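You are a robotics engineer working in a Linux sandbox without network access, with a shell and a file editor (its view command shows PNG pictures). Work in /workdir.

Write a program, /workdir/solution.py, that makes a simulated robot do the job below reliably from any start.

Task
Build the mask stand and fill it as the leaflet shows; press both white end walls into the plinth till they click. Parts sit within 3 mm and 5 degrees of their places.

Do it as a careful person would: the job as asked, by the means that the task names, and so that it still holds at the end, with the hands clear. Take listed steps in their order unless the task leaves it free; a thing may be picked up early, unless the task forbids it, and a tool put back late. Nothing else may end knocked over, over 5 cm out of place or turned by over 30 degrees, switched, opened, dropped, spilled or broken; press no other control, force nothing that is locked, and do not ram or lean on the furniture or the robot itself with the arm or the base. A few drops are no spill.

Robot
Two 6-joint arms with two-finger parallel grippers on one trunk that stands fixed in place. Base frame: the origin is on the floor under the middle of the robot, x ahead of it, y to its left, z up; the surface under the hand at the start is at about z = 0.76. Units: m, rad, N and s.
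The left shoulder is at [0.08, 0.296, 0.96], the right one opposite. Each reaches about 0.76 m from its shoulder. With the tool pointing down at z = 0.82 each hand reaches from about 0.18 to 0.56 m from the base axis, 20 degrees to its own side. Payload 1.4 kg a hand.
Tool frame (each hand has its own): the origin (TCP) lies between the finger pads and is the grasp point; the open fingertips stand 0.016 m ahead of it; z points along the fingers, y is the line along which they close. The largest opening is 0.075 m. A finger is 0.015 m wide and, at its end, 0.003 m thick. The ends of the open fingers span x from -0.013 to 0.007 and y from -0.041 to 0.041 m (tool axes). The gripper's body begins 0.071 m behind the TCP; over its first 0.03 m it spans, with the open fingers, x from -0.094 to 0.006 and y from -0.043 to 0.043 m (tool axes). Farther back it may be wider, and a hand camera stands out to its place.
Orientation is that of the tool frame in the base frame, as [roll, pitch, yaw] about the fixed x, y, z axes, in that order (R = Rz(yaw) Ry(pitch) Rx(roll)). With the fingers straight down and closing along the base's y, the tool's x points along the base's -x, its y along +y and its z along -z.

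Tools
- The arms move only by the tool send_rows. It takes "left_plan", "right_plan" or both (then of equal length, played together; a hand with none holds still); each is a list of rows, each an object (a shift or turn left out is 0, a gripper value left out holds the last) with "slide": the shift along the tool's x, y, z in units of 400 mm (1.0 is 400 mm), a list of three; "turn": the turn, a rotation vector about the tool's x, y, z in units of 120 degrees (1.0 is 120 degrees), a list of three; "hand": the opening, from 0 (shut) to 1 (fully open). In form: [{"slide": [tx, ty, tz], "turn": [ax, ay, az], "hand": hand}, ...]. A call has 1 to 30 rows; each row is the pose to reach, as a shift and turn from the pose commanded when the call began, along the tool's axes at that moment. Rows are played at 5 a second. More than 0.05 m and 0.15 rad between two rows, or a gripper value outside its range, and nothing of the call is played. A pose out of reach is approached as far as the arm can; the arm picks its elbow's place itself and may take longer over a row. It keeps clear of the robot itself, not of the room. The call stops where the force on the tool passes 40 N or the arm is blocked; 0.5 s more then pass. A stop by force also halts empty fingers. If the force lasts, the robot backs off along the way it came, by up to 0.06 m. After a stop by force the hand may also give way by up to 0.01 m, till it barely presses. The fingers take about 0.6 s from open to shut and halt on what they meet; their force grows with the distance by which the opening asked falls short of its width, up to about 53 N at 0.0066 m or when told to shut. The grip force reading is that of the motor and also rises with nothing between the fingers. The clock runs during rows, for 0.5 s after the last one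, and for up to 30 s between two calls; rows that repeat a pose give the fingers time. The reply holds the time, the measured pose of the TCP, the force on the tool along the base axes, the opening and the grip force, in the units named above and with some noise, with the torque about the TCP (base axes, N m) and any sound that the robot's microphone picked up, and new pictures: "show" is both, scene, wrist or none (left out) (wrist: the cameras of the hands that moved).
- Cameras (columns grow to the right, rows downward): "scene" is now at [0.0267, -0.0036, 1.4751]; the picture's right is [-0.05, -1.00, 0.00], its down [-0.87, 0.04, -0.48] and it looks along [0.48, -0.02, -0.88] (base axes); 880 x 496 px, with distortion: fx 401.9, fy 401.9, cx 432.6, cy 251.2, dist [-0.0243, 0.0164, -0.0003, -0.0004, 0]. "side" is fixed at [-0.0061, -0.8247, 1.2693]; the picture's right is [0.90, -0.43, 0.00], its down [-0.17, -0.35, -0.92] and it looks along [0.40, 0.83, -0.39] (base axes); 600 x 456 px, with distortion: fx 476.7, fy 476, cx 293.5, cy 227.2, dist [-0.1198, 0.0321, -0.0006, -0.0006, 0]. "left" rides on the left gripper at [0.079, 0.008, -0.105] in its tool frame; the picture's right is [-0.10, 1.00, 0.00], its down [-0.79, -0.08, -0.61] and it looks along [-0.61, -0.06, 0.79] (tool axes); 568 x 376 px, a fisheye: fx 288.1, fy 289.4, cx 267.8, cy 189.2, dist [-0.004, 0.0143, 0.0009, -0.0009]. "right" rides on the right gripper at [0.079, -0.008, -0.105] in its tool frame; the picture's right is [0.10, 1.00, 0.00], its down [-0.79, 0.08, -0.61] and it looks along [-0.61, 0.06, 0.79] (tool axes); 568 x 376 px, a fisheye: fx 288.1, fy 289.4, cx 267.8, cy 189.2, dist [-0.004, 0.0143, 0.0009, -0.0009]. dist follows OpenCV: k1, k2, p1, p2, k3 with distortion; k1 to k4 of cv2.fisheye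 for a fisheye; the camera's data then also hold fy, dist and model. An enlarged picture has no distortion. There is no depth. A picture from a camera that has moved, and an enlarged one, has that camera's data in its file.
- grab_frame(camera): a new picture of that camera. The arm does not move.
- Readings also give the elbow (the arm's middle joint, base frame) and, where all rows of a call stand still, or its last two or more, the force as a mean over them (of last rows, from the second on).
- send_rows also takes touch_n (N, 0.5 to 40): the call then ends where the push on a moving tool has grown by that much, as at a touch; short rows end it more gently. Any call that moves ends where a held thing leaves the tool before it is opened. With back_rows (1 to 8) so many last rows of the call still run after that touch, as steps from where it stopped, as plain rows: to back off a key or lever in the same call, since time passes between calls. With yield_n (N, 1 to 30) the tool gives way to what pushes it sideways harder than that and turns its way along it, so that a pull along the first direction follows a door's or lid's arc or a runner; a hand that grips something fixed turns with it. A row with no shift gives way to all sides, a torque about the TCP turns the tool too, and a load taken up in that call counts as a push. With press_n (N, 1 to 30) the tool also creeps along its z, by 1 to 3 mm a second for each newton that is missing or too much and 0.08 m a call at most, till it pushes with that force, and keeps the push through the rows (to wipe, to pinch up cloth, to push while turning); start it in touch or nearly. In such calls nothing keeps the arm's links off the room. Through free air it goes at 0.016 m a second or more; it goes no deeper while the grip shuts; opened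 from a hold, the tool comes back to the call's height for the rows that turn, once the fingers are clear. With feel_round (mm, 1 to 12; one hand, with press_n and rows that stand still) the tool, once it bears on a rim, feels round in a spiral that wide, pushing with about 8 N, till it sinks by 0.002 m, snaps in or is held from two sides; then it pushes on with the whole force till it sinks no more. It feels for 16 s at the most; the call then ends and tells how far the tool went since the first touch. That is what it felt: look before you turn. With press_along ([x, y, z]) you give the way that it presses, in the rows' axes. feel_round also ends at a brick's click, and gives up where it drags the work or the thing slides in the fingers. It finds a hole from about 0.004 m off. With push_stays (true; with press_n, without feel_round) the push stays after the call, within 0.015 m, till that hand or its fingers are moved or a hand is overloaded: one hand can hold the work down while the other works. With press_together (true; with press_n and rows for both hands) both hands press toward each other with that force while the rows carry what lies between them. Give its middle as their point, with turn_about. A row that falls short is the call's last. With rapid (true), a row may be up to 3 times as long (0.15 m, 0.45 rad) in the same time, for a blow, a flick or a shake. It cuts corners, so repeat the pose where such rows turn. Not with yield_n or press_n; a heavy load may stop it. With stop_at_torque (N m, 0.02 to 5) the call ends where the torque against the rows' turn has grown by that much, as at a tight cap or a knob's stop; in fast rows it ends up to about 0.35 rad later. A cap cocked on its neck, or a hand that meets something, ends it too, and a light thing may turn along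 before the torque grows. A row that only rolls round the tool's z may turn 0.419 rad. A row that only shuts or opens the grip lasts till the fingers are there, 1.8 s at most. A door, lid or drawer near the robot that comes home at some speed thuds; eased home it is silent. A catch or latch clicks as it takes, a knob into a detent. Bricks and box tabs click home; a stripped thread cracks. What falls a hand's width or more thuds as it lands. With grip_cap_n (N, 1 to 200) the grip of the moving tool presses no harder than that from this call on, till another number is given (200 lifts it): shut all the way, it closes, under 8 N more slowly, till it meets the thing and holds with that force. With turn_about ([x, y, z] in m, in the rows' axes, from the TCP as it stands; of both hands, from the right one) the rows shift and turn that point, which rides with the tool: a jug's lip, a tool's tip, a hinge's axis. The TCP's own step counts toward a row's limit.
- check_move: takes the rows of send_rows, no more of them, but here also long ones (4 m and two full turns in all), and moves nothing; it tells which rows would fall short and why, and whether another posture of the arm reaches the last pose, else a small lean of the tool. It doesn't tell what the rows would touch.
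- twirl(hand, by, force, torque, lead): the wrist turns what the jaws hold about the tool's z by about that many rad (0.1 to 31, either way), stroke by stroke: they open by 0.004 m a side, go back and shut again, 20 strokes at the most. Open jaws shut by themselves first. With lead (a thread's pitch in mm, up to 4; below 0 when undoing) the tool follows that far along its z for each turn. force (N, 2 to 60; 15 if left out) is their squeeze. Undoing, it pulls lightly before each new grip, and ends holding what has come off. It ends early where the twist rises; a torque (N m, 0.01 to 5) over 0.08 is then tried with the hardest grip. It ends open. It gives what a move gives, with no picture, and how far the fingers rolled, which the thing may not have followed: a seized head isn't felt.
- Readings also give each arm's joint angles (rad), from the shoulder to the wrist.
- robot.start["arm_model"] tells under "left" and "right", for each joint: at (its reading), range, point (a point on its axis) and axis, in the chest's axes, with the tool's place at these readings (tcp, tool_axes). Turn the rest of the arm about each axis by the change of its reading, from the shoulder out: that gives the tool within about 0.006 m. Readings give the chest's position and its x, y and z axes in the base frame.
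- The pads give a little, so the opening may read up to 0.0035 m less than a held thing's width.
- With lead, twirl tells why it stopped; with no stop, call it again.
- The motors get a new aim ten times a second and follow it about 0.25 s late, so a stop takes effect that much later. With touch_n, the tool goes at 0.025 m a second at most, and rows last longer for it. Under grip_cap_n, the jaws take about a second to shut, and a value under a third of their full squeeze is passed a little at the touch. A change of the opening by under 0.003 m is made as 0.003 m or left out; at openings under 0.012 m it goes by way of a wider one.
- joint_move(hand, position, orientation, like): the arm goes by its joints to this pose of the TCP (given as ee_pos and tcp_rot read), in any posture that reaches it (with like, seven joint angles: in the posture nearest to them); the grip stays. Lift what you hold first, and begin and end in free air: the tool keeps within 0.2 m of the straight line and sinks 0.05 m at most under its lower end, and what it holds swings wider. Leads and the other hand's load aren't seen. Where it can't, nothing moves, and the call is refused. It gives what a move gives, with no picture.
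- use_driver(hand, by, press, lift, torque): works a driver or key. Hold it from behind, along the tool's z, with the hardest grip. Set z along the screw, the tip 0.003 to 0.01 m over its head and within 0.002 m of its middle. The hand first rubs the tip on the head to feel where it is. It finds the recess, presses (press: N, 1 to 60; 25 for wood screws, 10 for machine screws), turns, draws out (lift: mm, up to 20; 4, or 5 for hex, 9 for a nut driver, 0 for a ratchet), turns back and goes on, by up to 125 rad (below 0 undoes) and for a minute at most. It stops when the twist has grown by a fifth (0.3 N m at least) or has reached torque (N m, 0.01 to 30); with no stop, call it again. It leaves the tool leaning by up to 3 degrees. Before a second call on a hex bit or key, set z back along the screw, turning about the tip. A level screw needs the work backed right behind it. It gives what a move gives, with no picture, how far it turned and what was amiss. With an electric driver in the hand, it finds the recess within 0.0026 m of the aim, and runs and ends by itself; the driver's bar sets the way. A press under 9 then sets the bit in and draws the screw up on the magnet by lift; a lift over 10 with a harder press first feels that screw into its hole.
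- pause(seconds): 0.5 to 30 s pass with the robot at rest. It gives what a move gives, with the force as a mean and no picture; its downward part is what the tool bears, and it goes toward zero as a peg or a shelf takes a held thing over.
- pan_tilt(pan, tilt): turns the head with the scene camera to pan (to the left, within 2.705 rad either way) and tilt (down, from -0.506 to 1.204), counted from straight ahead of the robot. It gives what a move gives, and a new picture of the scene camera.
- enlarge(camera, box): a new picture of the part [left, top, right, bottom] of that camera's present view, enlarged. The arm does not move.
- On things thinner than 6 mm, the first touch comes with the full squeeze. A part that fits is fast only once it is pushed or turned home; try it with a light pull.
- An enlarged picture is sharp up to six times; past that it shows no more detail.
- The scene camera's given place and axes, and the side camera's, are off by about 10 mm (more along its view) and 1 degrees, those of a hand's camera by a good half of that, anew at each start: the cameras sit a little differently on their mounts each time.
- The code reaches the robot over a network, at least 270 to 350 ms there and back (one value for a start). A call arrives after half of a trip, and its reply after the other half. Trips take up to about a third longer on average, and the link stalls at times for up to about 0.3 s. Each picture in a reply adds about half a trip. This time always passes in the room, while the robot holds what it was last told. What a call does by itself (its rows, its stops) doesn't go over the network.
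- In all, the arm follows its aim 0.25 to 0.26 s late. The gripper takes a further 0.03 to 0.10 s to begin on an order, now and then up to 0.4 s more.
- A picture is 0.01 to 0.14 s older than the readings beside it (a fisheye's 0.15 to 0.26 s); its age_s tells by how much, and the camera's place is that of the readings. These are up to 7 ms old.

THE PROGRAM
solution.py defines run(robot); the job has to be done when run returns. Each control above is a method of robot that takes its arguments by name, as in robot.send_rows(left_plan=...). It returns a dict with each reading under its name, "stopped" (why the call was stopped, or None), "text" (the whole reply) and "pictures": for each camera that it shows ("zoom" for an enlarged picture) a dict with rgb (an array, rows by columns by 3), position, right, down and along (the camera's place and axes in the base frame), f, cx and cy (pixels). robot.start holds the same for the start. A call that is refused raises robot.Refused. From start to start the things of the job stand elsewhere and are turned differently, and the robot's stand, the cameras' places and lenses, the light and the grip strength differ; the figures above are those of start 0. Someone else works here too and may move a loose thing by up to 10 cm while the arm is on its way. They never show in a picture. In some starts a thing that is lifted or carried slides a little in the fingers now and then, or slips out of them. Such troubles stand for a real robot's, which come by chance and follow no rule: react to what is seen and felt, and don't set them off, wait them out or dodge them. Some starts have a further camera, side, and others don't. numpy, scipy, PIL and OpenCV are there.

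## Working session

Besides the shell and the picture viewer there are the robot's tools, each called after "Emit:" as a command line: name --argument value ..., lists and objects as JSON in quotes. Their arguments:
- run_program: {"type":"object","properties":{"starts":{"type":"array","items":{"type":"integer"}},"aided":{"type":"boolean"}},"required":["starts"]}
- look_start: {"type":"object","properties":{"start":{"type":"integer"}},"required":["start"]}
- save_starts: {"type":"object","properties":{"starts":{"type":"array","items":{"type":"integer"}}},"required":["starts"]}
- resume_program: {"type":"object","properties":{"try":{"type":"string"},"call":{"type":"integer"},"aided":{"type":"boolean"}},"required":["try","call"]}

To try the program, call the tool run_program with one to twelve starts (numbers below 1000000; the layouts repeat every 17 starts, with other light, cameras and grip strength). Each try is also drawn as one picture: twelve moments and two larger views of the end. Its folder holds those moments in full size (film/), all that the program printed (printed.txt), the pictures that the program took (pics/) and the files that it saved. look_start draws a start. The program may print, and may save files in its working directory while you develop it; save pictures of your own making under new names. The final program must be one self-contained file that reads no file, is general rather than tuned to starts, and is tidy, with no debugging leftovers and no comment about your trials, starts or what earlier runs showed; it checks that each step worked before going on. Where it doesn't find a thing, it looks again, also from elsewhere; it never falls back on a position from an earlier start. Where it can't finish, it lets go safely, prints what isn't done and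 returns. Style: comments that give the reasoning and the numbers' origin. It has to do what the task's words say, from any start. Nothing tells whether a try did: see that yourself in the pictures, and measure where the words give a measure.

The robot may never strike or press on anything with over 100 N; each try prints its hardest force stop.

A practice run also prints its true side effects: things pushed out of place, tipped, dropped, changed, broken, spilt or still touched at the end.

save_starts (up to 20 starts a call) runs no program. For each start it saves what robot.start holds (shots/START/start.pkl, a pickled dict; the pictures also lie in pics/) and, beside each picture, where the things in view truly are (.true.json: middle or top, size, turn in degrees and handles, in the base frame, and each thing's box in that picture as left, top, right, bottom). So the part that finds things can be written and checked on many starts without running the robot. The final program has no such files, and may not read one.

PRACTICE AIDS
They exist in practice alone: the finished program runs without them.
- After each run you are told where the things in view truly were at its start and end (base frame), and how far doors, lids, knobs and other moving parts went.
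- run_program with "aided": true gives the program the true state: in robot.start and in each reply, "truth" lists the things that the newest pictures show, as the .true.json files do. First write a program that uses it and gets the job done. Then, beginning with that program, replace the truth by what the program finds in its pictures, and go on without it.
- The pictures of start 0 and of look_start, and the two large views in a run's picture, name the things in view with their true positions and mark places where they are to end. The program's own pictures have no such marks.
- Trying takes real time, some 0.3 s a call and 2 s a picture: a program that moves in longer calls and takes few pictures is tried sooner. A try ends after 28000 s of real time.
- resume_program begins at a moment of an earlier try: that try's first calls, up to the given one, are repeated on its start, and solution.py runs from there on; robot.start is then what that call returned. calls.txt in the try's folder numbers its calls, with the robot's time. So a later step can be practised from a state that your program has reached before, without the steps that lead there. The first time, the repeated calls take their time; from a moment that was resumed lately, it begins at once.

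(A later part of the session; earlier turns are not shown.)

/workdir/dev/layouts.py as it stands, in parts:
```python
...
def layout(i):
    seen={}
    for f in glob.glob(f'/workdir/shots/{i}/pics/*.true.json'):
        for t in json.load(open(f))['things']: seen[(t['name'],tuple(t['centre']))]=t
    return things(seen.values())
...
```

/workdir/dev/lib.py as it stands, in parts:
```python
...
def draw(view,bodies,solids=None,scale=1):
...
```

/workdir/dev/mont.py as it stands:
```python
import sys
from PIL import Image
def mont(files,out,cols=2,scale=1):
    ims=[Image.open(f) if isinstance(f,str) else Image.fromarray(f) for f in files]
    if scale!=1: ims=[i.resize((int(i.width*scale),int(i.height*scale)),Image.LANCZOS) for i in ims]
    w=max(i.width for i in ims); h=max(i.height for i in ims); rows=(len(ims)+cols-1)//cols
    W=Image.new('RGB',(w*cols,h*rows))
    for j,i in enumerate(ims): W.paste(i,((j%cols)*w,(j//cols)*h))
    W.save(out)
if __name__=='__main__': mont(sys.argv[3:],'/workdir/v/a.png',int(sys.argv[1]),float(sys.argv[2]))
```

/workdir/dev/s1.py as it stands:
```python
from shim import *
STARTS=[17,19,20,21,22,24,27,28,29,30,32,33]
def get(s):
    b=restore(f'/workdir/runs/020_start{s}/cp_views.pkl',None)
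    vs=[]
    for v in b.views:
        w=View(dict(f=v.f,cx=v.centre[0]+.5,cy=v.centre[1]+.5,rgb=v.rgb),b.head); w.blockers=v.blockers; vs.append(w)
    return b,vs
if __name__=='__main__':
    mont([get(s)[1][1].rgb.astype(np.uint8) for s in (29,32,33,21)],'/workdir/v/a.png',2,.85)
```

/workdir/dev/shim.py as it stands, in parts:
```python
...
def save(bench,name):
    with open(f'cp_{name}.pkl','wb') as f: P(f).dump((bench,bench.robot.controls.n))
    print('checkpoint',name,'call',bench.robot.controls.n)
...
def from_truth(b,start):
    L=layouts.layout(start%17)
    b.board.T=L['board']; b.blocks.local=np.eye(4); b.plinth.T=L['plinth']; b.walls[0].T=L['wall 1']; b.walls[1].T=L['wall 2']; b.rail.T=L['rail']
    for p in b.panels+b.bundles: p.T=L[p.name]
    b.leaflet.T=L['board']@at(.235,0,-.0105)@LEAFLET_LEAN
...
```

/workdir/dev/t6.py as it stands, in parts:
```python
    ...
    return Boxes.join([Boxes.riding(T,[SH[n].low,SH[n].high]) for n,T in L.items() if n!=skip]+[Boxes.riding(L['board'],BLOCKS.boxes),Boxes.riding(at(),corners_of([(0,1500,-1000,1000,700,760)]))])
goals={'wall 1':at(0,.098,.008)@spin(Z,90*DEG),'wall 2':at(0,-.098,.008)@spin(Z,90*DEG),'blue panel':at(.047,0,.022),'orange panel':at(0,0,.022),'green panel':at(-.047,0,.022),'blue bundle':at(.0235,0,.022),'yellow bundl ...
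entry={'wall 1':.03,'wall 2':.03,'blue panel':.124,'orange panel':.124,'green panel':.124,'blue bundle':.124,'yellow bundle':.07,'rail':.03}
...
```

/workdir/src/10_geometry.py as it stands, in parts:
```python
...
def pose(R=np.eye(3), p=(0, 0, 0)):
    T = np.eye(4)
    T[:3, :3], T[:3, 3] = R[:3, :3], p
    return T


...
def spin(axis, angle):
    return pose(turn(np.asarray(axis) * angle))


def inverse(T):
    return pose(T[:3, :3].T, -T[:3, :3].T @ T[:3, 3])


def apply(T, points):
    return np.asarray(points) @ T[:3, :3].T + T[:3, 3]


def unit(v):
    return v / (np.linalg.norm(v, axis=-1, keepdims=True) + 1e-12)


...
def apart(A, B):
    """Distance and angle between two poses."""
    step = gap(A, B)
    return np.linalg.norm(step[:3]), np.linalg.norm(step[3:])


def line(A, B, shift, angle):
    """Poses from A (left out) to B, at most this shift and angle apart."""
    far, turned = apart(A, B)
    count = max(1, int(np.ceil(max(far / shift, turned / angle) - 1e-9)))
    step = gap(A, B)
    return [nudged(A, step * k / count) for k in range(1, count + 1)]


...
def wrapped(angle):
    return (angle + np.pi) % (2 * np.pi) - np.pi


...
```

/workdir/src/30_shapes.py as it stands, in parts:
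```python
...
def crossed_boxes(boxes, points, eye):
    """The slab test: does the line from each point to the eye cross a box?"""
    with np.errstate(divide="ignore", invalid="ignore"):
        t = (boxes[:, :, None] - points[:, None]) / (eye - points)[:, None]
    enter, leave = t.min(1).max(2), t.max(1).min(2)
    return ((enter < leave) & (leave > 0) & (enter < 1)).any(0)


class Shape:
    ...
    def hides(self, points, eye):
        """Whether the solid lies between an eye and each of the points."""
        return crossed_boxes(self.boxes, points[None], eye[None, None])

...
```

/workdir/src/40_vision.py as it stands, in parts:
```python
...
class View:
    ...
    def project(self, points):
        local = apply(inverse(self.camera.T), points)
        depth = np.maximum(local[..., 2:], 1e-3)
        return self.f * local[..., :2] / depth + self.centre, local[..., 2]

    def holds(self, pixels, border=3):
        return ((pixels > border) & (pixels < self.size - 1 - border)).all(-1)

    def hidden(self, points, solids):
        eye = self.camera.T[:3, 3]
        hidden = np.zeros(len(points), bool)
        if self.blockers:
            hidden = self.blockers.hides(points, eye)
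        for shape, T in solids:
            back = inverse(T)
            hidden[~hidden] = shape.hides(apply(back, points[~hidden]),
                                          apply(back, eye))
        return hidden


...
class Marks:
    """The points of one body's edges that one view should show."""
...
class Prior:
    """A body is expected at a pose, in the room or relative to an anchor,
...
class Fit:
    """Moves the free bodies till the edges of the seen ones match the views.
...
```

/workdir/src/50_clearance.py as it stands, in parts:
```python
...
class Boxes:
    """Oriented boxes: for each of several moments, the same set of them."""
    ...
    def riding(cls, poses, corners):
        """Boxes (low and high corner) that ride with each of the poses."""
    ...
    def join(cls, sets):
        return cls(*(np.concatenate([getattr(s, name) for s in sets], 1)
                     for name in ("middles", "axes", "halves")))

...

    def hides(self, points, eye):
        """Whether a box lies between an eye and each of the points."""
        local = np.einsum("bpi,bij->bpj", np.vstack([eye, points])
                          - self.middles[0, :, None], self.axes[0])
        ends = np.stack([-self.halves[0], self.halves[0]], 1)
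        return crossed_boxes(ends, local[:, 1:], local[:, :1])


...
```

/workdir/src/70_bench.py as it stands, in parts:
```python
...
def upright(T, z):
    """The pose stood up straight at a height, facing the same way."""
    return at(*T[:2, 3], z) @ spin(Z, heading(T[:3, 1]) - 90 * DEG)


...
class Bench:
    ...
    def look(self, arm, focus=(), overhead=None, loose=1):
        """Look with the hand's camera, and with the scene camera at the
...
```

View /workdir/v/a.png

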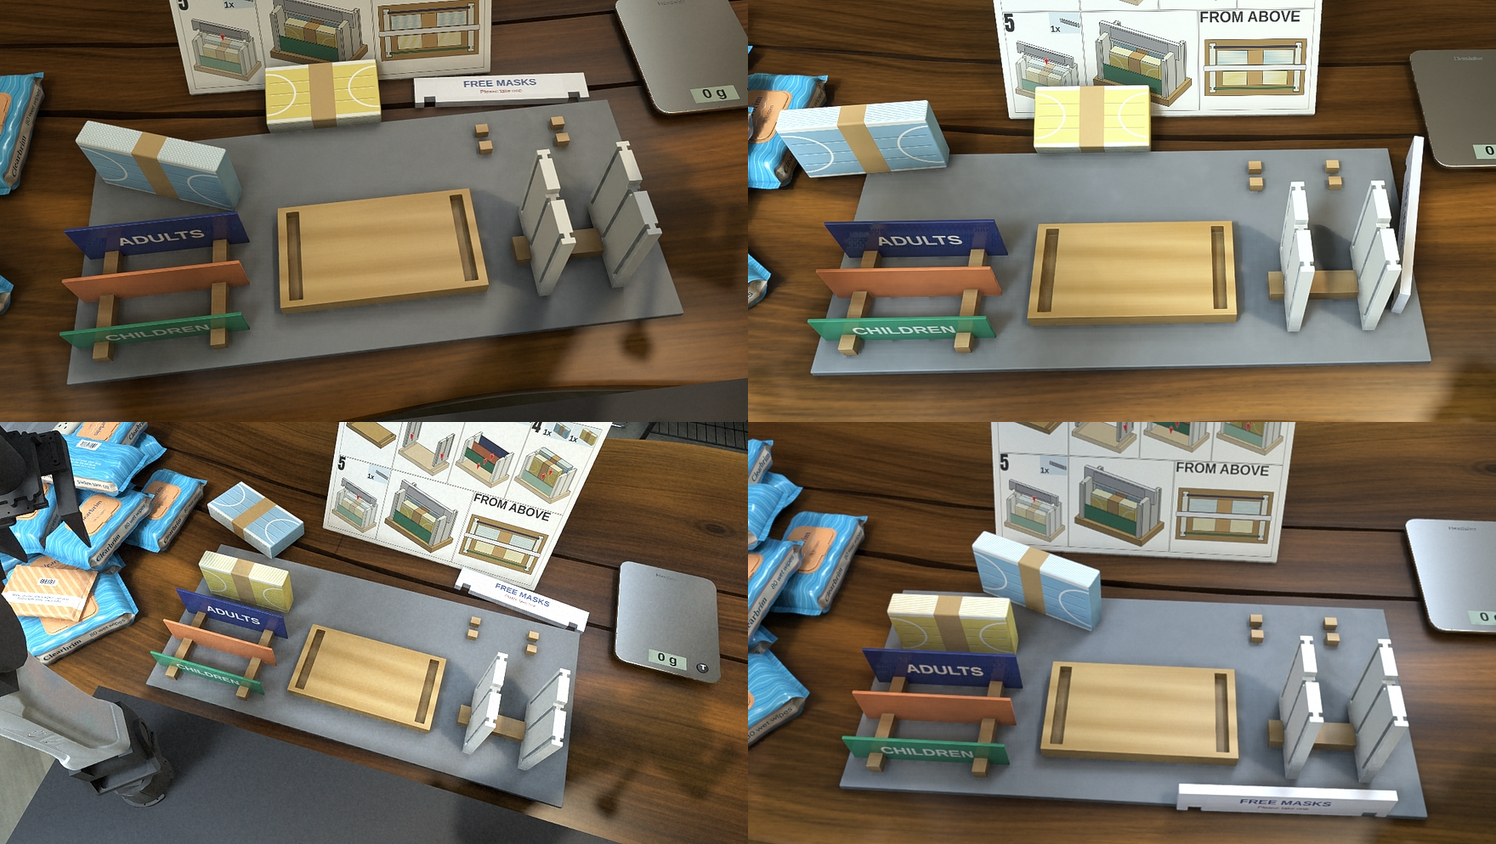

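```bash
cd /workdir; python3 - <<'E'
import re
p='src/30_shapes.py'; s=open(p).read()
s=s.replace('''    """The slab test: does the line from each point to the eye cross a box?"""
''','''    """The slab test: at which share of the way from each point to the eye
    does the line last leave a box? 0 where it crosses none."""
''').replace("return ((enter < leave) & (leave > 0) & (enter < 1)).any(0)","return np.where((enter < leave) & (enter < 1), leave, 0).max(0, initial=0)")
s=s.replace("return crossed_boxes(self.boxes, points[None], eye[None, None])","return crossed_boxes(self.boxes, points[None], eye[None, None]) > 0")
open(p,'w').write(s)
p='src/50_clearance.py'; s=open(p).read()
s=s.replace('''    def hides(self, points, eye):
        """Whether a box lies between an eye and each of the points."""
''','''    def crossed(self, points, eye):
        """As crossed_boxes, for the boxes of the first moment."""
''')
open(p,'w').write(s)
p='src/40_vision.py'; s=open(p).read()
s=s.replace("hidden = self.blockers.hides(points, eye)","hidden = self.blockers.crossed(points, eye) > 0")
open(p,'w').write(s)
E
cat > src/55_search.py <<'E'


# --------------------------------------------------------------- searching

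# Colours are given as log(red / green), log(blue / green) and log(green) of a
# lit face, less those of the grey board; that takes out the camera's cast and
# exposure. Each thing has one for its broad faces and one for the rest.
WHITE, WOOD = (0.01, -0.02, 0.6), (0.19, -0.38, 0.35)
TINTS = {"board": [(0, 0, 0)] * 2, "plinth": [WOOD] * 2,
         "blue panel": [(-0.05, 0.42, -0.45)] * 2,
         "orange panel": [(0.49, -0.41, 0)] * 2,
         "green panel": [(-0.42, -0.22, 0.1)] * 2,
         "blue bundle": [(-0.16, 0.06, 0.5), (-0.03, -0.02, 0.5)],
         "yellow bundle": [(0.08, -0.48, 0.5), (0.03, -0.16, 0.55)]}


def resting_turns(yaw, roll, pitch):
    """Rotations of a thing that is rolled about its length onto its face."""
    return Rotation.from_euler("ZXY", np.c_[yaw, pitch, roll]).as_matrix()


class Search:
    """Finds things anywhere in a view. Random resting poses are scored by the
    edges and colours that they explain and the known things don't, and the
    best are varied till they are close enough for a Fit."""

    BINS = 8  # directions of edges
    BLURS = np.array([7, 7, 5, 5, 3.5, 3.5, 2.2, 2.2, 1.4, 1.4]) * MM

    def __init__(self, view, known, board):
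        self.view, self.known, self.board = view, known, board
        self.eye = view.camera.T[:3, 3]
        self.rng = np.random.default_rng(0)
        log = np.log(cv2.GaussianBlur(view.rgb, (0, 0), 1.2) + 4)
        self.colours = log - log[..., 1:2] * [1, 0, 1]
        self.colours = self.colours[..., [0, 2, 1]].astype(np.float32)
        self.depth = self.depth_of([t for t in known if t is not board], view.blockers)
        self.taken = np.isfinite(self.depth)
        plain = self.hue_fit((0, 0), 0.15) > 0.5
        if board.T is not None:
            on_board = self.depth_of([board])
            plain = np.isfinite(on_board) & ~self.taken
            self.depth = np.minimum(self.depth, on_board)
        if plain.any():
            self.colours -= np.median(self.colours[plain], 0)
        if board.T is not None:
            self.taken |= (self.hue_fit((0, 0)) > 0.5) & (abs(self.colours[..., 2]) < 0.3)
        self.edge_odds = self.weigh_edges()

    def rays(self, pixels):
        flat = (pixels - self.view.centre) / self.view.f
        return np.c_[flat, np.ones(len(flat))] @ self.view.camera.T[:3, :3].T

    def depth_of(self, things, blockers=None):
        """How far the nearest of the things is at each pixel."""
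        sets = [Boxes.riding(t.T, t.shape.boxes if t.shape is BLOCKS else t.shape.bounds)
                for t in things] + [blockers] * bool(blockers)
        width, height = self.view.size // 4
        pixels = np.indices((width, height)).T.reshape(-1, 2) * 4 + 1.5
        share = Boxes.join(sets).crossed(self.eye + 2 * self.rays(pixels), self.eye)
        depth = np.where(share > 0, 2 * (1 - share), np.inf).reshape(height, width)
        return cv2.resize(depth, self.view.size, interpolation=cv2.INTER_NEAREST)

    def hue_fit(self, tint, slack=0.08):
        miss = self.colours[..., :2] - np.float32(tint[:2])
        slack += 0.22 * np.linalg.norm(tint[:2])  # shade washes a hue out
        return np.exp(-0.5 * (np.sum(miss ** 2, 2) / slack ** 2) ** 2)

    def weigh_edges(self):
        """For each blur and direction, the log odds that a pixel lies on a
        thing's edge: one is found there 8 times in 10, against the rate at
        which such edges lie about in that part of the picture."""
        view = self.view
        gx, gy = view.slopes
        level = 8 * (1.0 + view.grain)
        found = cv2.Canny(np.int16(8 * gx), np.int16(8 * gy), level, 2 * level,
                          L2gradient=True)
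        solids = [(t.shape, t.T) for t in self.known]
        for thing in self.known:
            marks = Marks(view, thing, solids)
            for pixel, run in zip(marks.pixels, marks.normals[:, ::-1] * [5, -5]):
                cv2.line(found, np.int32(pixel - run), np.int32(pixel + run), 0, 4)
        angle = np.arctan2(2 * np.sum(gx * gy, 2), np.sum(gx * gx - gy * gy, 2))
        pixel = (self.eye[2] - TABLE_Z) / -view.camera.T[2, 2] / view.f
        odds = {blur: [] for blur in self.BLURS}
        for k in range(self.BINS):
            along = abs(wrapped(angle - 2 * np.pi * k / self.BINS)) < 5 / self.BINS
            far = pixel * cv2.distanceTransform(np.uint8(~along | (found == 0)),
                                                cv2.DIST_L2, 3)
            for blur, maps in odds.items():
                hit = np.exp(-0.5 * np.minimum(far / blur, 9) ** 2)
                usual = np.clip(cv2.blur(hit, (61, 61)), 0.15, 0.8)
                maps.append(hit * np.log(0.8 / usual)
                            + (1 - hit) * np.log(0.3 / (1.1 - usual)))
        return {blur: np.float32(maps) for blur, maps in odds.items()}

    def prepare(self, thing):
        """Sample the thing's edges and faces, and match its colours."""
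        shape = self.shape = thing.shape
        tints = np.array(TINTS.get(thing.name, [WHITE] * 2))
        self.hues = np.array([self.hue_fit(tint) for tint in tints])
        self.stride = max(len(shape.rank) * shape.SPACING / 110, 8 * MM)
        self.edge = np.flatnonzero(shape.convex & (shape.rank < shape.SPACING / self.stride))
        areas = np.prod(shape.size) / shape.size
        axes = np.repeat([0, 1, 2], np.ceil(80 * areas / areas.sum()).astype(int))
        steps = np.arange(len(axes))
        self.normals = np.eye(3)[axes] * (-1) ** steps[:, None]
        spread = np.outer(steps // 2, [0.8192, 0.671, 0.5497]) % 1 - 0.5
        self.spots = shape.size * np.where(self.normals, self.normals / 2, 0.9 * spread)
        self.patch = 2 * areas.sum() / len(axes)
        self.kinds = np.minimum(axes, 1)
        self.lights = tints[self.kinds, 2]

    def poses(self, guesses):
        """Guesses are x, y, yaw, roll and pitch; each is let down till it rests."""
        R = resting_turns(*guesses[:, 2:].T)
        middles = np.c_[guesses[:, :2], np.zeros(len(R))]
        points = (self.shape.points[self.edge] - self.shape.middle) @ R.transpose(0, 2, 1)
        floor = TABLE_Z
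        if self.board.T is not None:
            local = apply(inverse(self.board.T), points + middles[:, None])
            over = (abs(local[..., :2]) < BOARD.high[:2] - 4 * MM).all(2)
            floor = floor + over * BOARD_THICK * MM
        middles[:, 2] = (floor - points[..., 2]).max(1)
        return R, middles

    def read(self, points):
        """Pixels of points, whether they show, and the rays to them."""
        pixels, depth = self.view.project(points)
        seen = self.view.holds(pixels)
        col, row = np.moveaxis(np.int32(pixels * seen[..., None] + 0.5), -1, 0)
        return pixels, row, col, seen & (depth < self.depth[row, col] + 4 * MM)

    def score(self, R, middles, blur):
        """Log odds of each pose. About 10 mm of edge or 200 square millimetres
        of face count as one independent look."""
        shape, edge, turned = self.shape, self.edge, R.transpose(0, 2, 1)
        toward = unit(((self.eye - middles)[:, None] @ R)[:, 0])
        points = (shape.points[edge] - shape.middle) @ turned + middles[:, None]
        pixels, row, col, seen = self.read(points)
        run = self.view.project(points + MM * shape.along[edge] @ turned)[0] - pixels
        way = np.arctan2(run[..., 0], -run[..., 1]) * self.BINS / np.pi
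        odds = self.edge_odds[blur][np.int32(way.round()) % self.BINS, row, col]
        a, b = toward @ shape.face_a[edge].T, toward @ shape.face_b[edge].T
        seen &= np.maximum(a, b) > 0.05
        # An edge between two visible faces of one colour often fails to show.
        odds = np.where(np.minimum(a, b) > 0.05, np.maximum(odds, -0.3), odds)
        length = np.sqrt(1.001 - (toward @ shape.along[edge].T) ** 2) * self.stride
        total = np.sum(odds * seen * length, 1) / (10 * MM)
        _, row, col, seen = self.read(self.spots @ turned + middles[:, None])
        # A face that is turned from the ceiling's light is darker.
        dark = self.lights - self.colours[row, col, 2]
        fit = self.hues[self.kinds, row, col] * (dark > -0.45) * (
            dark < 1.05 - 0.7 * R[:, 2] @ self.normals.T)
        odds = fit * ~self.taken[row, col] - 0.7 * (1 - fit)
        area = np.maximum(toward @ self.normals.T, 0) * self.patch
        return total + np.sum(odds * seen * area, 1) / (200 * MM ** 2)

    def scores(self, guesses, blur):
        parts = np.array_split(guesses, len(guesses) // 1000 + 1)
        return np.concatenate([self.score(*self.poses(g), blur) for g in parts])

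    def candidates(self, thing, rolls, tumbles):
        """The few best poses for a thing that rests at one of these rolls."""
        self.prepare(thing)
        rng, count = self.rng, 16000
        chance = (self.hues[0] * ~self.taken + 1e-4).ravel().astype(float)
        picks = rng.choice(len(chance), count, p=chance / chance.sum())
        rays = self.rays(np.stack(np.divmod(picks, self.view.size[0])[::-1], 1))
        guesses = np.c_[np.zeros((count, 2)), rng.uniform(-np.pi, np.pi, count),
                        rng.choice(rolls, count), np.zeros(count)]
        heights = self.poses(guesses)[1][:, 2]
        guesses[:, :2] = (self.eye + rays * ((heights - self.eye[2]) / rays[:, 2])[:, None])[:, :2]
        guesses = guesses[(rays[:, 2] < 0) & (np.linalg.norm(guesses[:, :2], axis=1) < 0.9)]
        scores = self.scores(guesses, self.BLURS[0])
        for blur, keep in zip(self.BLURS, np.geomspace(300, 30, 10).astype(int)):
            kept = guesses[np.argsort(-scores)[:keep]]
            spread = blur * np.array([1.3, 1.3, 10, 25 * tumbles, 8 * tumbles])
            varied = kept[:, None] + rng.normal(0, spread, (len(kept), 20, 5))
            varied[:, 0] = kept
            # Some are laid flat again, and some turned end for end.
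            flat = rolls[abs(kept[:, 3:4] - rolls).argmin(1)]
            varied[:, 1:8, 3], varied[:, 1:8, 4] = flat[:, None], 0
            varied[:, -1] = kept * [1, 1, 1, 1, -1] + np.outer(flat > 1, [0, 0, np.pi, np.pi, 0])
            varied[:, -1, 3] -= 2 * kept[:, 3] * (flat > 1)
            tried = self.scores(varied.reshape(-1, 5), blur).reshape(len(kept), -1)
            tried -= 4 * (varied[..., 4] != 0)  # few things rest askew
            guesses, scores = varied[np.arange(len(kept)), tried.argmax(1)], tried.max(1)
        best = []
        for k in np.argsort(-scores):
            (R,), (middle,) = self.poses(guesses[k:k + 1])
            T = pose(R, middle) @ at(*-self.shape.middle)
            if all(not alike(T, other) for _, other in best):
                best.append((scores[k], T))
        return best[:3]


def alike(A, B, far=8 * MM, angle=8 * DEG):
    """Whether two poses are near enough, one maybe turned end for end."""
    return any((np.array(apart(A, C)) < (far, angle)).all()
               for C in (B, B @ spin(Z, np.pi)))
E
cat > dev/s3.py <<'E'
from s1 import *
import sys
def truthT(s):
    L=layouts.layout(s%17); L['left wall'],L['right wall'],L['header rail']=L['wall 1'],L['wall 2'],L['rail']; return L
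def err(p,T,L):
    c=lambda T:T@at(*p.shape.middle)
    opts=[L[n] for n in ([p.name] if 'wall' not in p.name else ['wall 1','wall 2']) if n in L]
    syms=[at(),HALF_TURN]+([spin(Y,np.pi),spin(X,np.pi)] if p.name.split()[-1] in('bundle','panel') else [])
    es=[np.array(apart(c(T),c(o)@s))/[MM,DEG] for o in opts for s in syms]
    return min(es,key=sum) if es else np.zeros(2)
if __name__=='__main__':
  for s in map(int,sys.argv[1:]):
    b,vs=get(s); v=vs[1]; L=truthT(s); out=[]
    for p in [b.board,b.plinth,b.leaflet]+b.panels+b.walls+b.bundles+[b.rail]:
        t=time.process_time(); S=Search(v,b.things,b.board); t1=time.process_time()
        tum=p in b.parts; rolls=np.array([0,90*DEG] if tum else [27*DEG] if p is b.leaflet else [0.])
        c=S.candidates(p,rolls,tum); p.T=c[0][1]
        if p is b.board:
            b.blocks.local=np.eye(4)
            if p.T[0,0]<0: p.T=p.T@HALF_TURN
            for tr,k in((200,1),(50,.3)):
                f=Fit([v],b.things,b.things,[b.head,p],[Prior(b.head,b.head.T,10*k,k),Prior(p,upright(p.T,BOARD_Z),(15*k,15*k,.1),(.03,.03,2*k))],tr)
            D=p.T@inverse(L['board']); L={k:D@T for k,T in L.items()}
        print(s,p.name,' '.join('%.0f(%.0f,%.0f)'%(sc,*err(p,T,L)) for sc,T in c),'%.1f+%.1fs'%(t1-t,time.process_time()-t1))
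    Image.fromarray(draw(v,b.things)).save(f'/workdir/v/s{s}.png')
E
cd dev; python3 s3.py 29 33; python3 mont.py 2 1 ../v/s29.png ../v/s33.png
```

```text
29 board 435(19,2) 428(29,4) 423(27,0) 0.5+1.3s
29 plinth 10(371,60) 5(354,55) 5(380,59) 0.4+1.1s
29 leaflet 3(0,0) 1(0,0) 0(0,0) 0.4+1.2s
29 blue panel 54(236,88) 39(247,93) 18(365,91) 0.4+1.2s
29 orange panel 68(221,89) 46(236,89) 31(248,90) 0.4+1.2s
29 green panel 45(231,89) 31(223,89) 0.4+1.2s
29 left wall 30(681,73) 28(684,78) 26(657,73) 0.4+1.0s
29 right wall 33(687,73) 17(649,88) 16(674,87) 0.4+0.9s
29 yellow bundle 25(378,88) 21(397,88) 11(383,85) 0.4+1.2s
29 blue bundle 39(335,91) 38(313,73) 37(315,57) 0.4+1.2s
29 header rail 21(121,107) 19(119,111) 17(126,105) 0.5+1.2s
33 board 510(5,4) 500(13,2) 463(9,11) 0.4+1.2s
33 plinth 158(192,89) 0.5+1.0s
33 leaflet 343(0,0) 341(0,0) 338(0,0) 0.5+1.2s
33 blue panel 48(420,89) 0.4+1.1s
33 orange panel 65(382,89) 62(164,88) 47(180,88) 0.4+1.1s
33 green panel 47(356,89) 0.4+1.1s
33 left wall 88(837,79) 79(793,78) 72(779,79) 0.4+0.9s
33 right wall 42(594,118) 41(635,75) 36(583,115) 0.5+0.9s
33 yellow bundle 75(475,89) 69(470,88) 0.4+1.2s
33 blue bundle 66(703,88) 62(696,89) 62(691,88) 0.5+1.2s
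33 header rail 36(836,176) 33(620,158) 31(749,85) 0.5+1.2s
```

View /workdir/v/a.png

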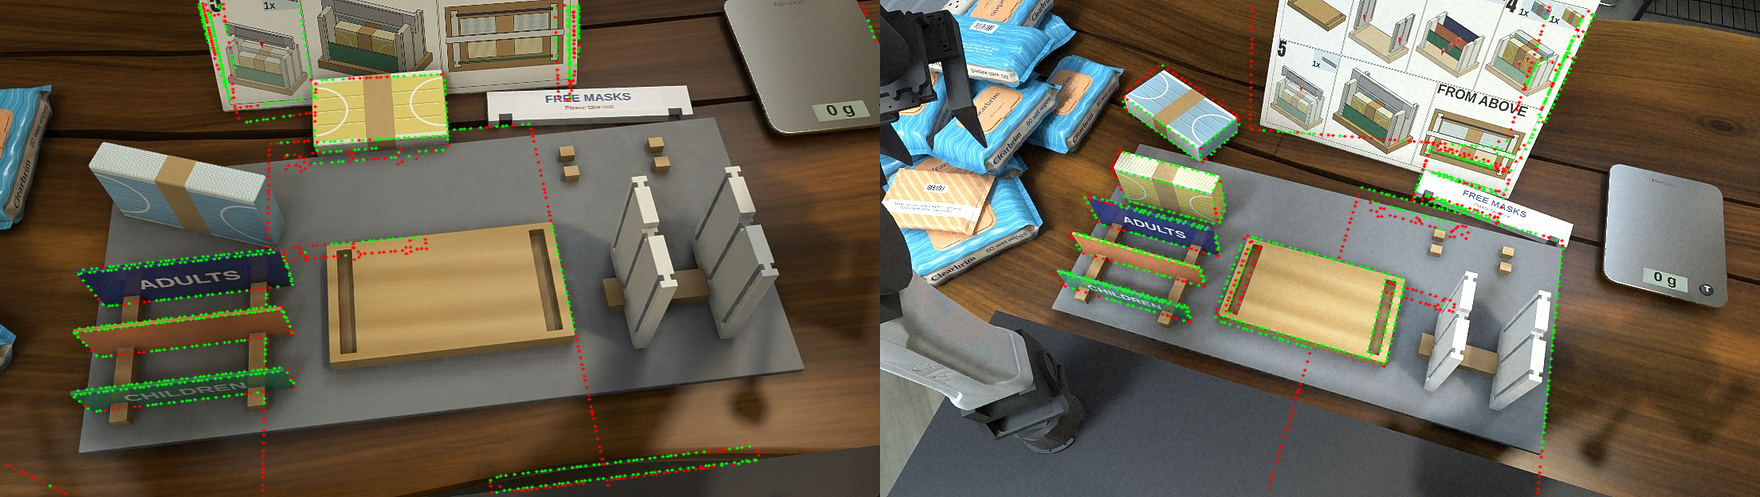

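```bash
cd /workdir; python3 - <<'E'
p='src/55_search.py'; s=open(p).read()
s=s.replace('''        plain = self.hue_fit((0, 0), 0.15) > 0.5
        if board.T is not None:
            on_board = self.depth_of([board])
            plain = np.isfinite(on_board) & ~self.taken
            self.depth = np.minimum(self.depth, on_board)
        if plain.any():
            self.colours -= np.median(self.colours[plain], 0)
        if board.T is not None:
            self.taken |= (self.hue_fit((0, 0)) > 0.5) & (abs(self.colours[..., 2]) < 0.3)
''','''        grey = (self.hue_fit((0, 0), 0.15) > 0.5) & ~self.taken
        if board.T is None:
            self.colours[..., 2] = 0
        else:
            on_board = self.depth_of([board])
            grey &= np.isfinite(on_board)
            self.depth = np.minimum(self.depth, on_board)
        if grey.any():
            self.colours -= np.median(self.colours[grey], 0)
        if board.T is not None:
            self.taken |= (self.hue_fit((0, 0)) > 0.5) & (abs(self.colours[..., 2]) < 0.3)
''').replace("self.patch = 2 * areas.sum() / len(axes)","self.patch = min(2 * areas.sum() / len(axes), 500 * MM ** 2)")
open(p,'w').write(s)
E
cd dev; python3 s3.py 29 33; python3 mont.py 2 1 ../v/s29.png ../v/s33.png
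```

```text
29 board 69(22,0) 67(322,1) 66(305,1) 0.5+1.5s
29 plinth 21(320,87) 18(355,87) 17(494,87) 0.5+1.1s
29 leaflet 41(0,0) 25(0,0) 14(0,0) 0.4+1.2s
29 blue panel 23(514,10) 17(415,83) 13(460,3) 0.4+1.3s
29 orange panel 29(326,4) 24(341,3) 22(316,4) 0.4+1.2s
29 green panel 16(634,11) 16(394,0) 15(491,78) 0.4+1.3s
29 left wall 54(412,90) 47(165,3) 44(452,19) 0.5+0.9s
29 right wall 57(166,3) 49(77,2) 48(280,88) 0.5+1.0s
29 yellow bundle 29(374,11) 23(333,65) 21(301,81) 0.5+1.3s
29 blue bundle 57(144,1) 29(120,1) 25(128,28) 0.5+1.3s
29 header rail 108(152,3) 0.5+1.2s
33 board 121(4,0) 116(10,0) 114(28,0) 0.4+1.1s
33 plinth 139(320,0) 26(600,1) 19(549,0) 0.4+1.1s
33 leaflet 14(0,0) 13(0,0) 8(0,0) 0.4+1.3s
33 blue panel 8(222,119) 6(934,87) 3(943,103) 0.4+1.1s
33 orange panel 65(661,90) 62(642,88) 55(667,90) 0.4+1.1s
33 green panel 34(320,0) 0.4+1.1s
33 left wall 70(322,0) 49(315,0) 44(838,17) 0.4+0.9s
33 right wall 54(778,15) 51(315,0) 45(788,19) 0.4+0.9s
33 yellow bundle 28(320,2) 9(803,25) 6(317,5) 0.5+1.2s
33 blue bundle 12(647,105) 12(648,105) 10(323,91) 0.4+1.2s
33 header rail 59(336,44) 50(375,49) 50(393,45) 0.5+1.2s
```

View /workdir/v/a.png

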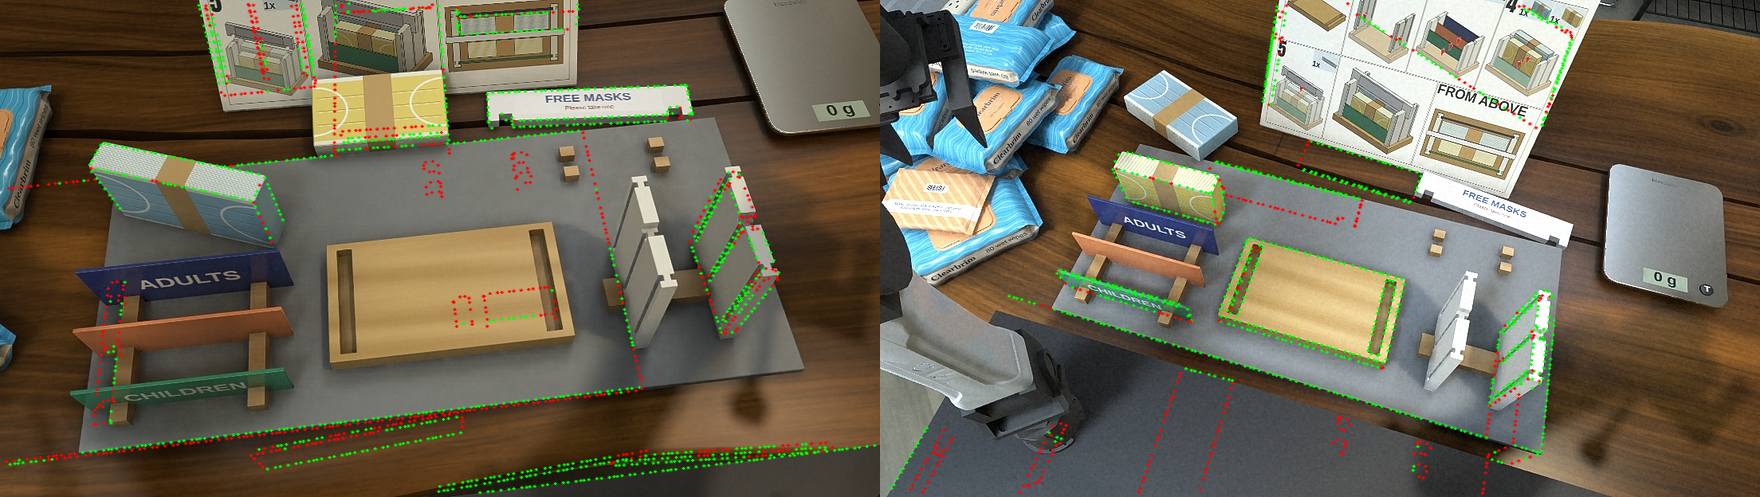

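```bash
cd /workdir; python3 - <<'E'
p='src/55_search.py'; s=open(p).read()
s=s.replace('''        chance = (self.hues[0] * ~self.taken + 1e-4).ravel().astype(float)
''','''        width = int(np.median(self.shape.size) / self.pixel / 2) + 1
        chance = cv2.blur(self.hues[0] * ~self.taken, (width, width)).ravel().clip(1e-4)
''').replace('''        pixel = (self.eye[2] - TABLE_Z) / -view.camera.T[2, 2] / view.f
''','').replace("far = pixel * cv2.distanceTransform(np.uint8(~along | (found == 0)),\n                                                cv2.DIST_L2, 3)","far = self.pixel * cv2.distanceTransform(\n                np.uint8(~along | (found == 0)), cv2.DIST_L2, 3)").replace('''        self.rng = np.random.default_rng(0)
''','''        self.pixel = (self.eye[2] - TABLE_Z) / -view.camera.T[2, 2] / view.f
        self.rng = np.random.default_rng(0)
''').replace("p=chance / chance.sum()","p=chance / chance.sum(dtype=float)")
open(p,'w').write(s)
E
cd dev; python3 s3.py 29 33; python3 mont.py 2 1 ../v/s29.png ../v/s33.png
```

```text
29 board 101(9,1) 68(140,0) 58(50,1) 0.5+1.4s
29 plinth 24(300,87) 21(439,88) 17(277,87) 0.4+1.0s
29 leaflet 39(0,0) 39(0,0) 39(0,0) 0.4+1.2s
29 blue panel 33(40,33) 28(20,0) 23(33,19) 0.4+1.1s
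29 orange panel 24(611,84) 22(203,6) 19(196,7) 0.4+1.1s
29 green panel 36(388,11) 26(315,17) 20(40,0) 0.4+1.0s
29 left wall 66(291,90) 61(2,0) 49(553,19) 0.4+0.8s
29 right wall 53(504,83) 53(2,1) 52(513,88) 0.4+0.9s
29 yellow bundle 30(252,11) 19(255,13) 16(245,15) 0.5+1.1s
29 blue bundle 57(1,1) 27(27,0) 26(34,30) 0.4+1.2s
29 header rail 24(2,1) 18(391,83) 17(65,180) 0.5+1.1s
33 board 124(18,0) 118(7,0) 116(43,0) 0.4+1.0s
33 plinth 122(320,0) 26(599,0) 20(574,1) 0.4+1.0s
33 leaflet 33(0,0) 31(0,0) 18(0,0) 0.4+1.2s
33 blue panel 23(945,84) 18(319,0) 17(924,88) 0.4+1.1s
33 orange panel 67(660,90) 63(642,90) 63(642,90) 0.4+1.0s
33 green panel 39(319,0) 18(1024,90) 0.4+1.1s
33 left wall 76(321,0) 74(835,12) 73(881,12) 0.4+0.9s
33 right wall 50(314,0) 46(825,16) 44(684,13) 0.5+0.9s
33 yellow bundle 28(319,1) 2(433,101) 2(316,65) 0.4+1.1s
33 blue bundle 18(584,25) 14(648,104) 10(269,90) 0.4+1.2s
33 header rail 54(349,43) 54(333,46) 47(357,8) 0.4+1.2s
```

View /workdir/v/a.png

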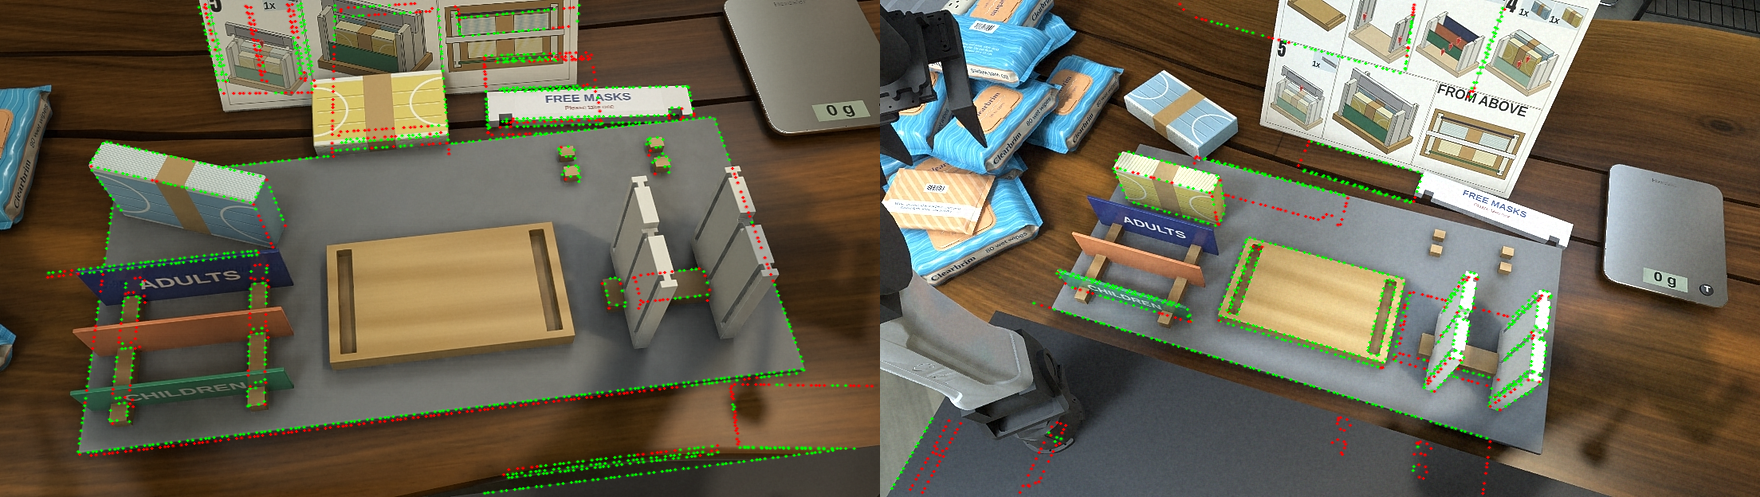

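```bash
cd /workdir; cat > dev/s4.py <<'E'
from s3 import *
ims=[]
for s in map(int,sys.argv[1:]):
    b,vs=get(s); v=vs[1]; from_truth(b,s); b.leaflet.T=None
    Fit([v],b.things,b.things,[b.head],[Prior(b.head,b.head.T,10,1)],200); Fit([v],b.things,b.things,[b.head],[Prior(b.head,b.head.T,2,.3)],50)
    S=Search(v,[b.board,b.blocks],b.board); print(s,'grain',v.grain,'pixel',S.pixel)
    for p in [b.board,b.plinth]+b.parts:
        S.prepare(p); T=p.T@at(*p.shape.middle); a=(T[None,:3,:3],T[None,:3,3])
        tot=[S.score(*a,bl)[0] for bl in S.BLURS[::2]]; pa=S.patch; S.patch=0; e=[S.score(*a,bl)[0] for bl in S.BLURS[::2]]
        print(p.name,len(S.edge),'edge',np.round(e),'colour %.0f of %.0f'%(tot[0]-e[0],pa*len(S.spots)/2/200e-6))
    ims.append(np.uint8(np.clip(128+70*S.edge_odds[S.BLURS[-1]].max(0),0,255))); S.prepare(b.plinth); h=S.hues[0]; S.prepare(b.rail); w=S.hues[0]; 
    ims.append(np.uint8(255*np.dstack([h,w*(S.colours[...,2]>.3),S.taken])))
mont(ims,'/workdir/v/a.png',2,.9)
E
cd dev; python3 s4.py 29 33
```

```text
29 grain 0.84672177 pixel 0.0010618462533608902
board 110 edge [ -64. -100. -145. -192. -217.] colour -0 of 102
plinth 88 edge [ 55.  80. 106. 132. 152.] colour -3 of 101
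left wall 69 edge [29. 40. 52. 62. 61.] colour -1 of 90
right wall 69 edge [35. 50. 63. 75. 75.] colour 6 of 90
blue panel 111 edge [16. 27. 39. 50. 56.] colour -6 of 71
orange panel 111 edge [14. 26. 36. 47. 55.] colour 1 of 60
green panel 111 edge [11. 20. 29. 38. 46.] colour -5 of 48
yellow bundle 111 edge [14. 25. 37. 50. 54.] colour 49 of 101
blue bundle 111 edge [23. 36. 47. 53. 44.] colour -4 of 102
header rail 107 edge [27. 41. 55. 68. 75.] colour 29 of 69
33 grain 1.7812971 pixel 0.0014528021592810204
board 110 edge [ -81. -114. -142. -168. -177.] colour -2 of 102
plinth 88 edge [ 73.  98. 121. 149. 168.] colour -5 of 101
left wall 69 edge [31. 41. 51. 55. 47.] colour -0 of 90
right wall 69 edge [50. 63. 73. 76. 64.] colour 8 of 90
blue panel 111 edge [15. 24. 31. 35. 34.] colour -5 of 71
orange panel 111 edge [15. 22. 28. 32. 30.] colour -1 of 60
green panel 111 edge [11. 17. 24. 29. 31.] colour -2 of 48
yellow bundle 111 edge [24. 34. 40. 35. 23.] colour -1 of 101
blue bundle 111 edge [38. 53. 65. 68. 47.] colour 20 of 102
header rail 107 edge [37. 50. 61. 70. 71.] colour 33 of 69
```

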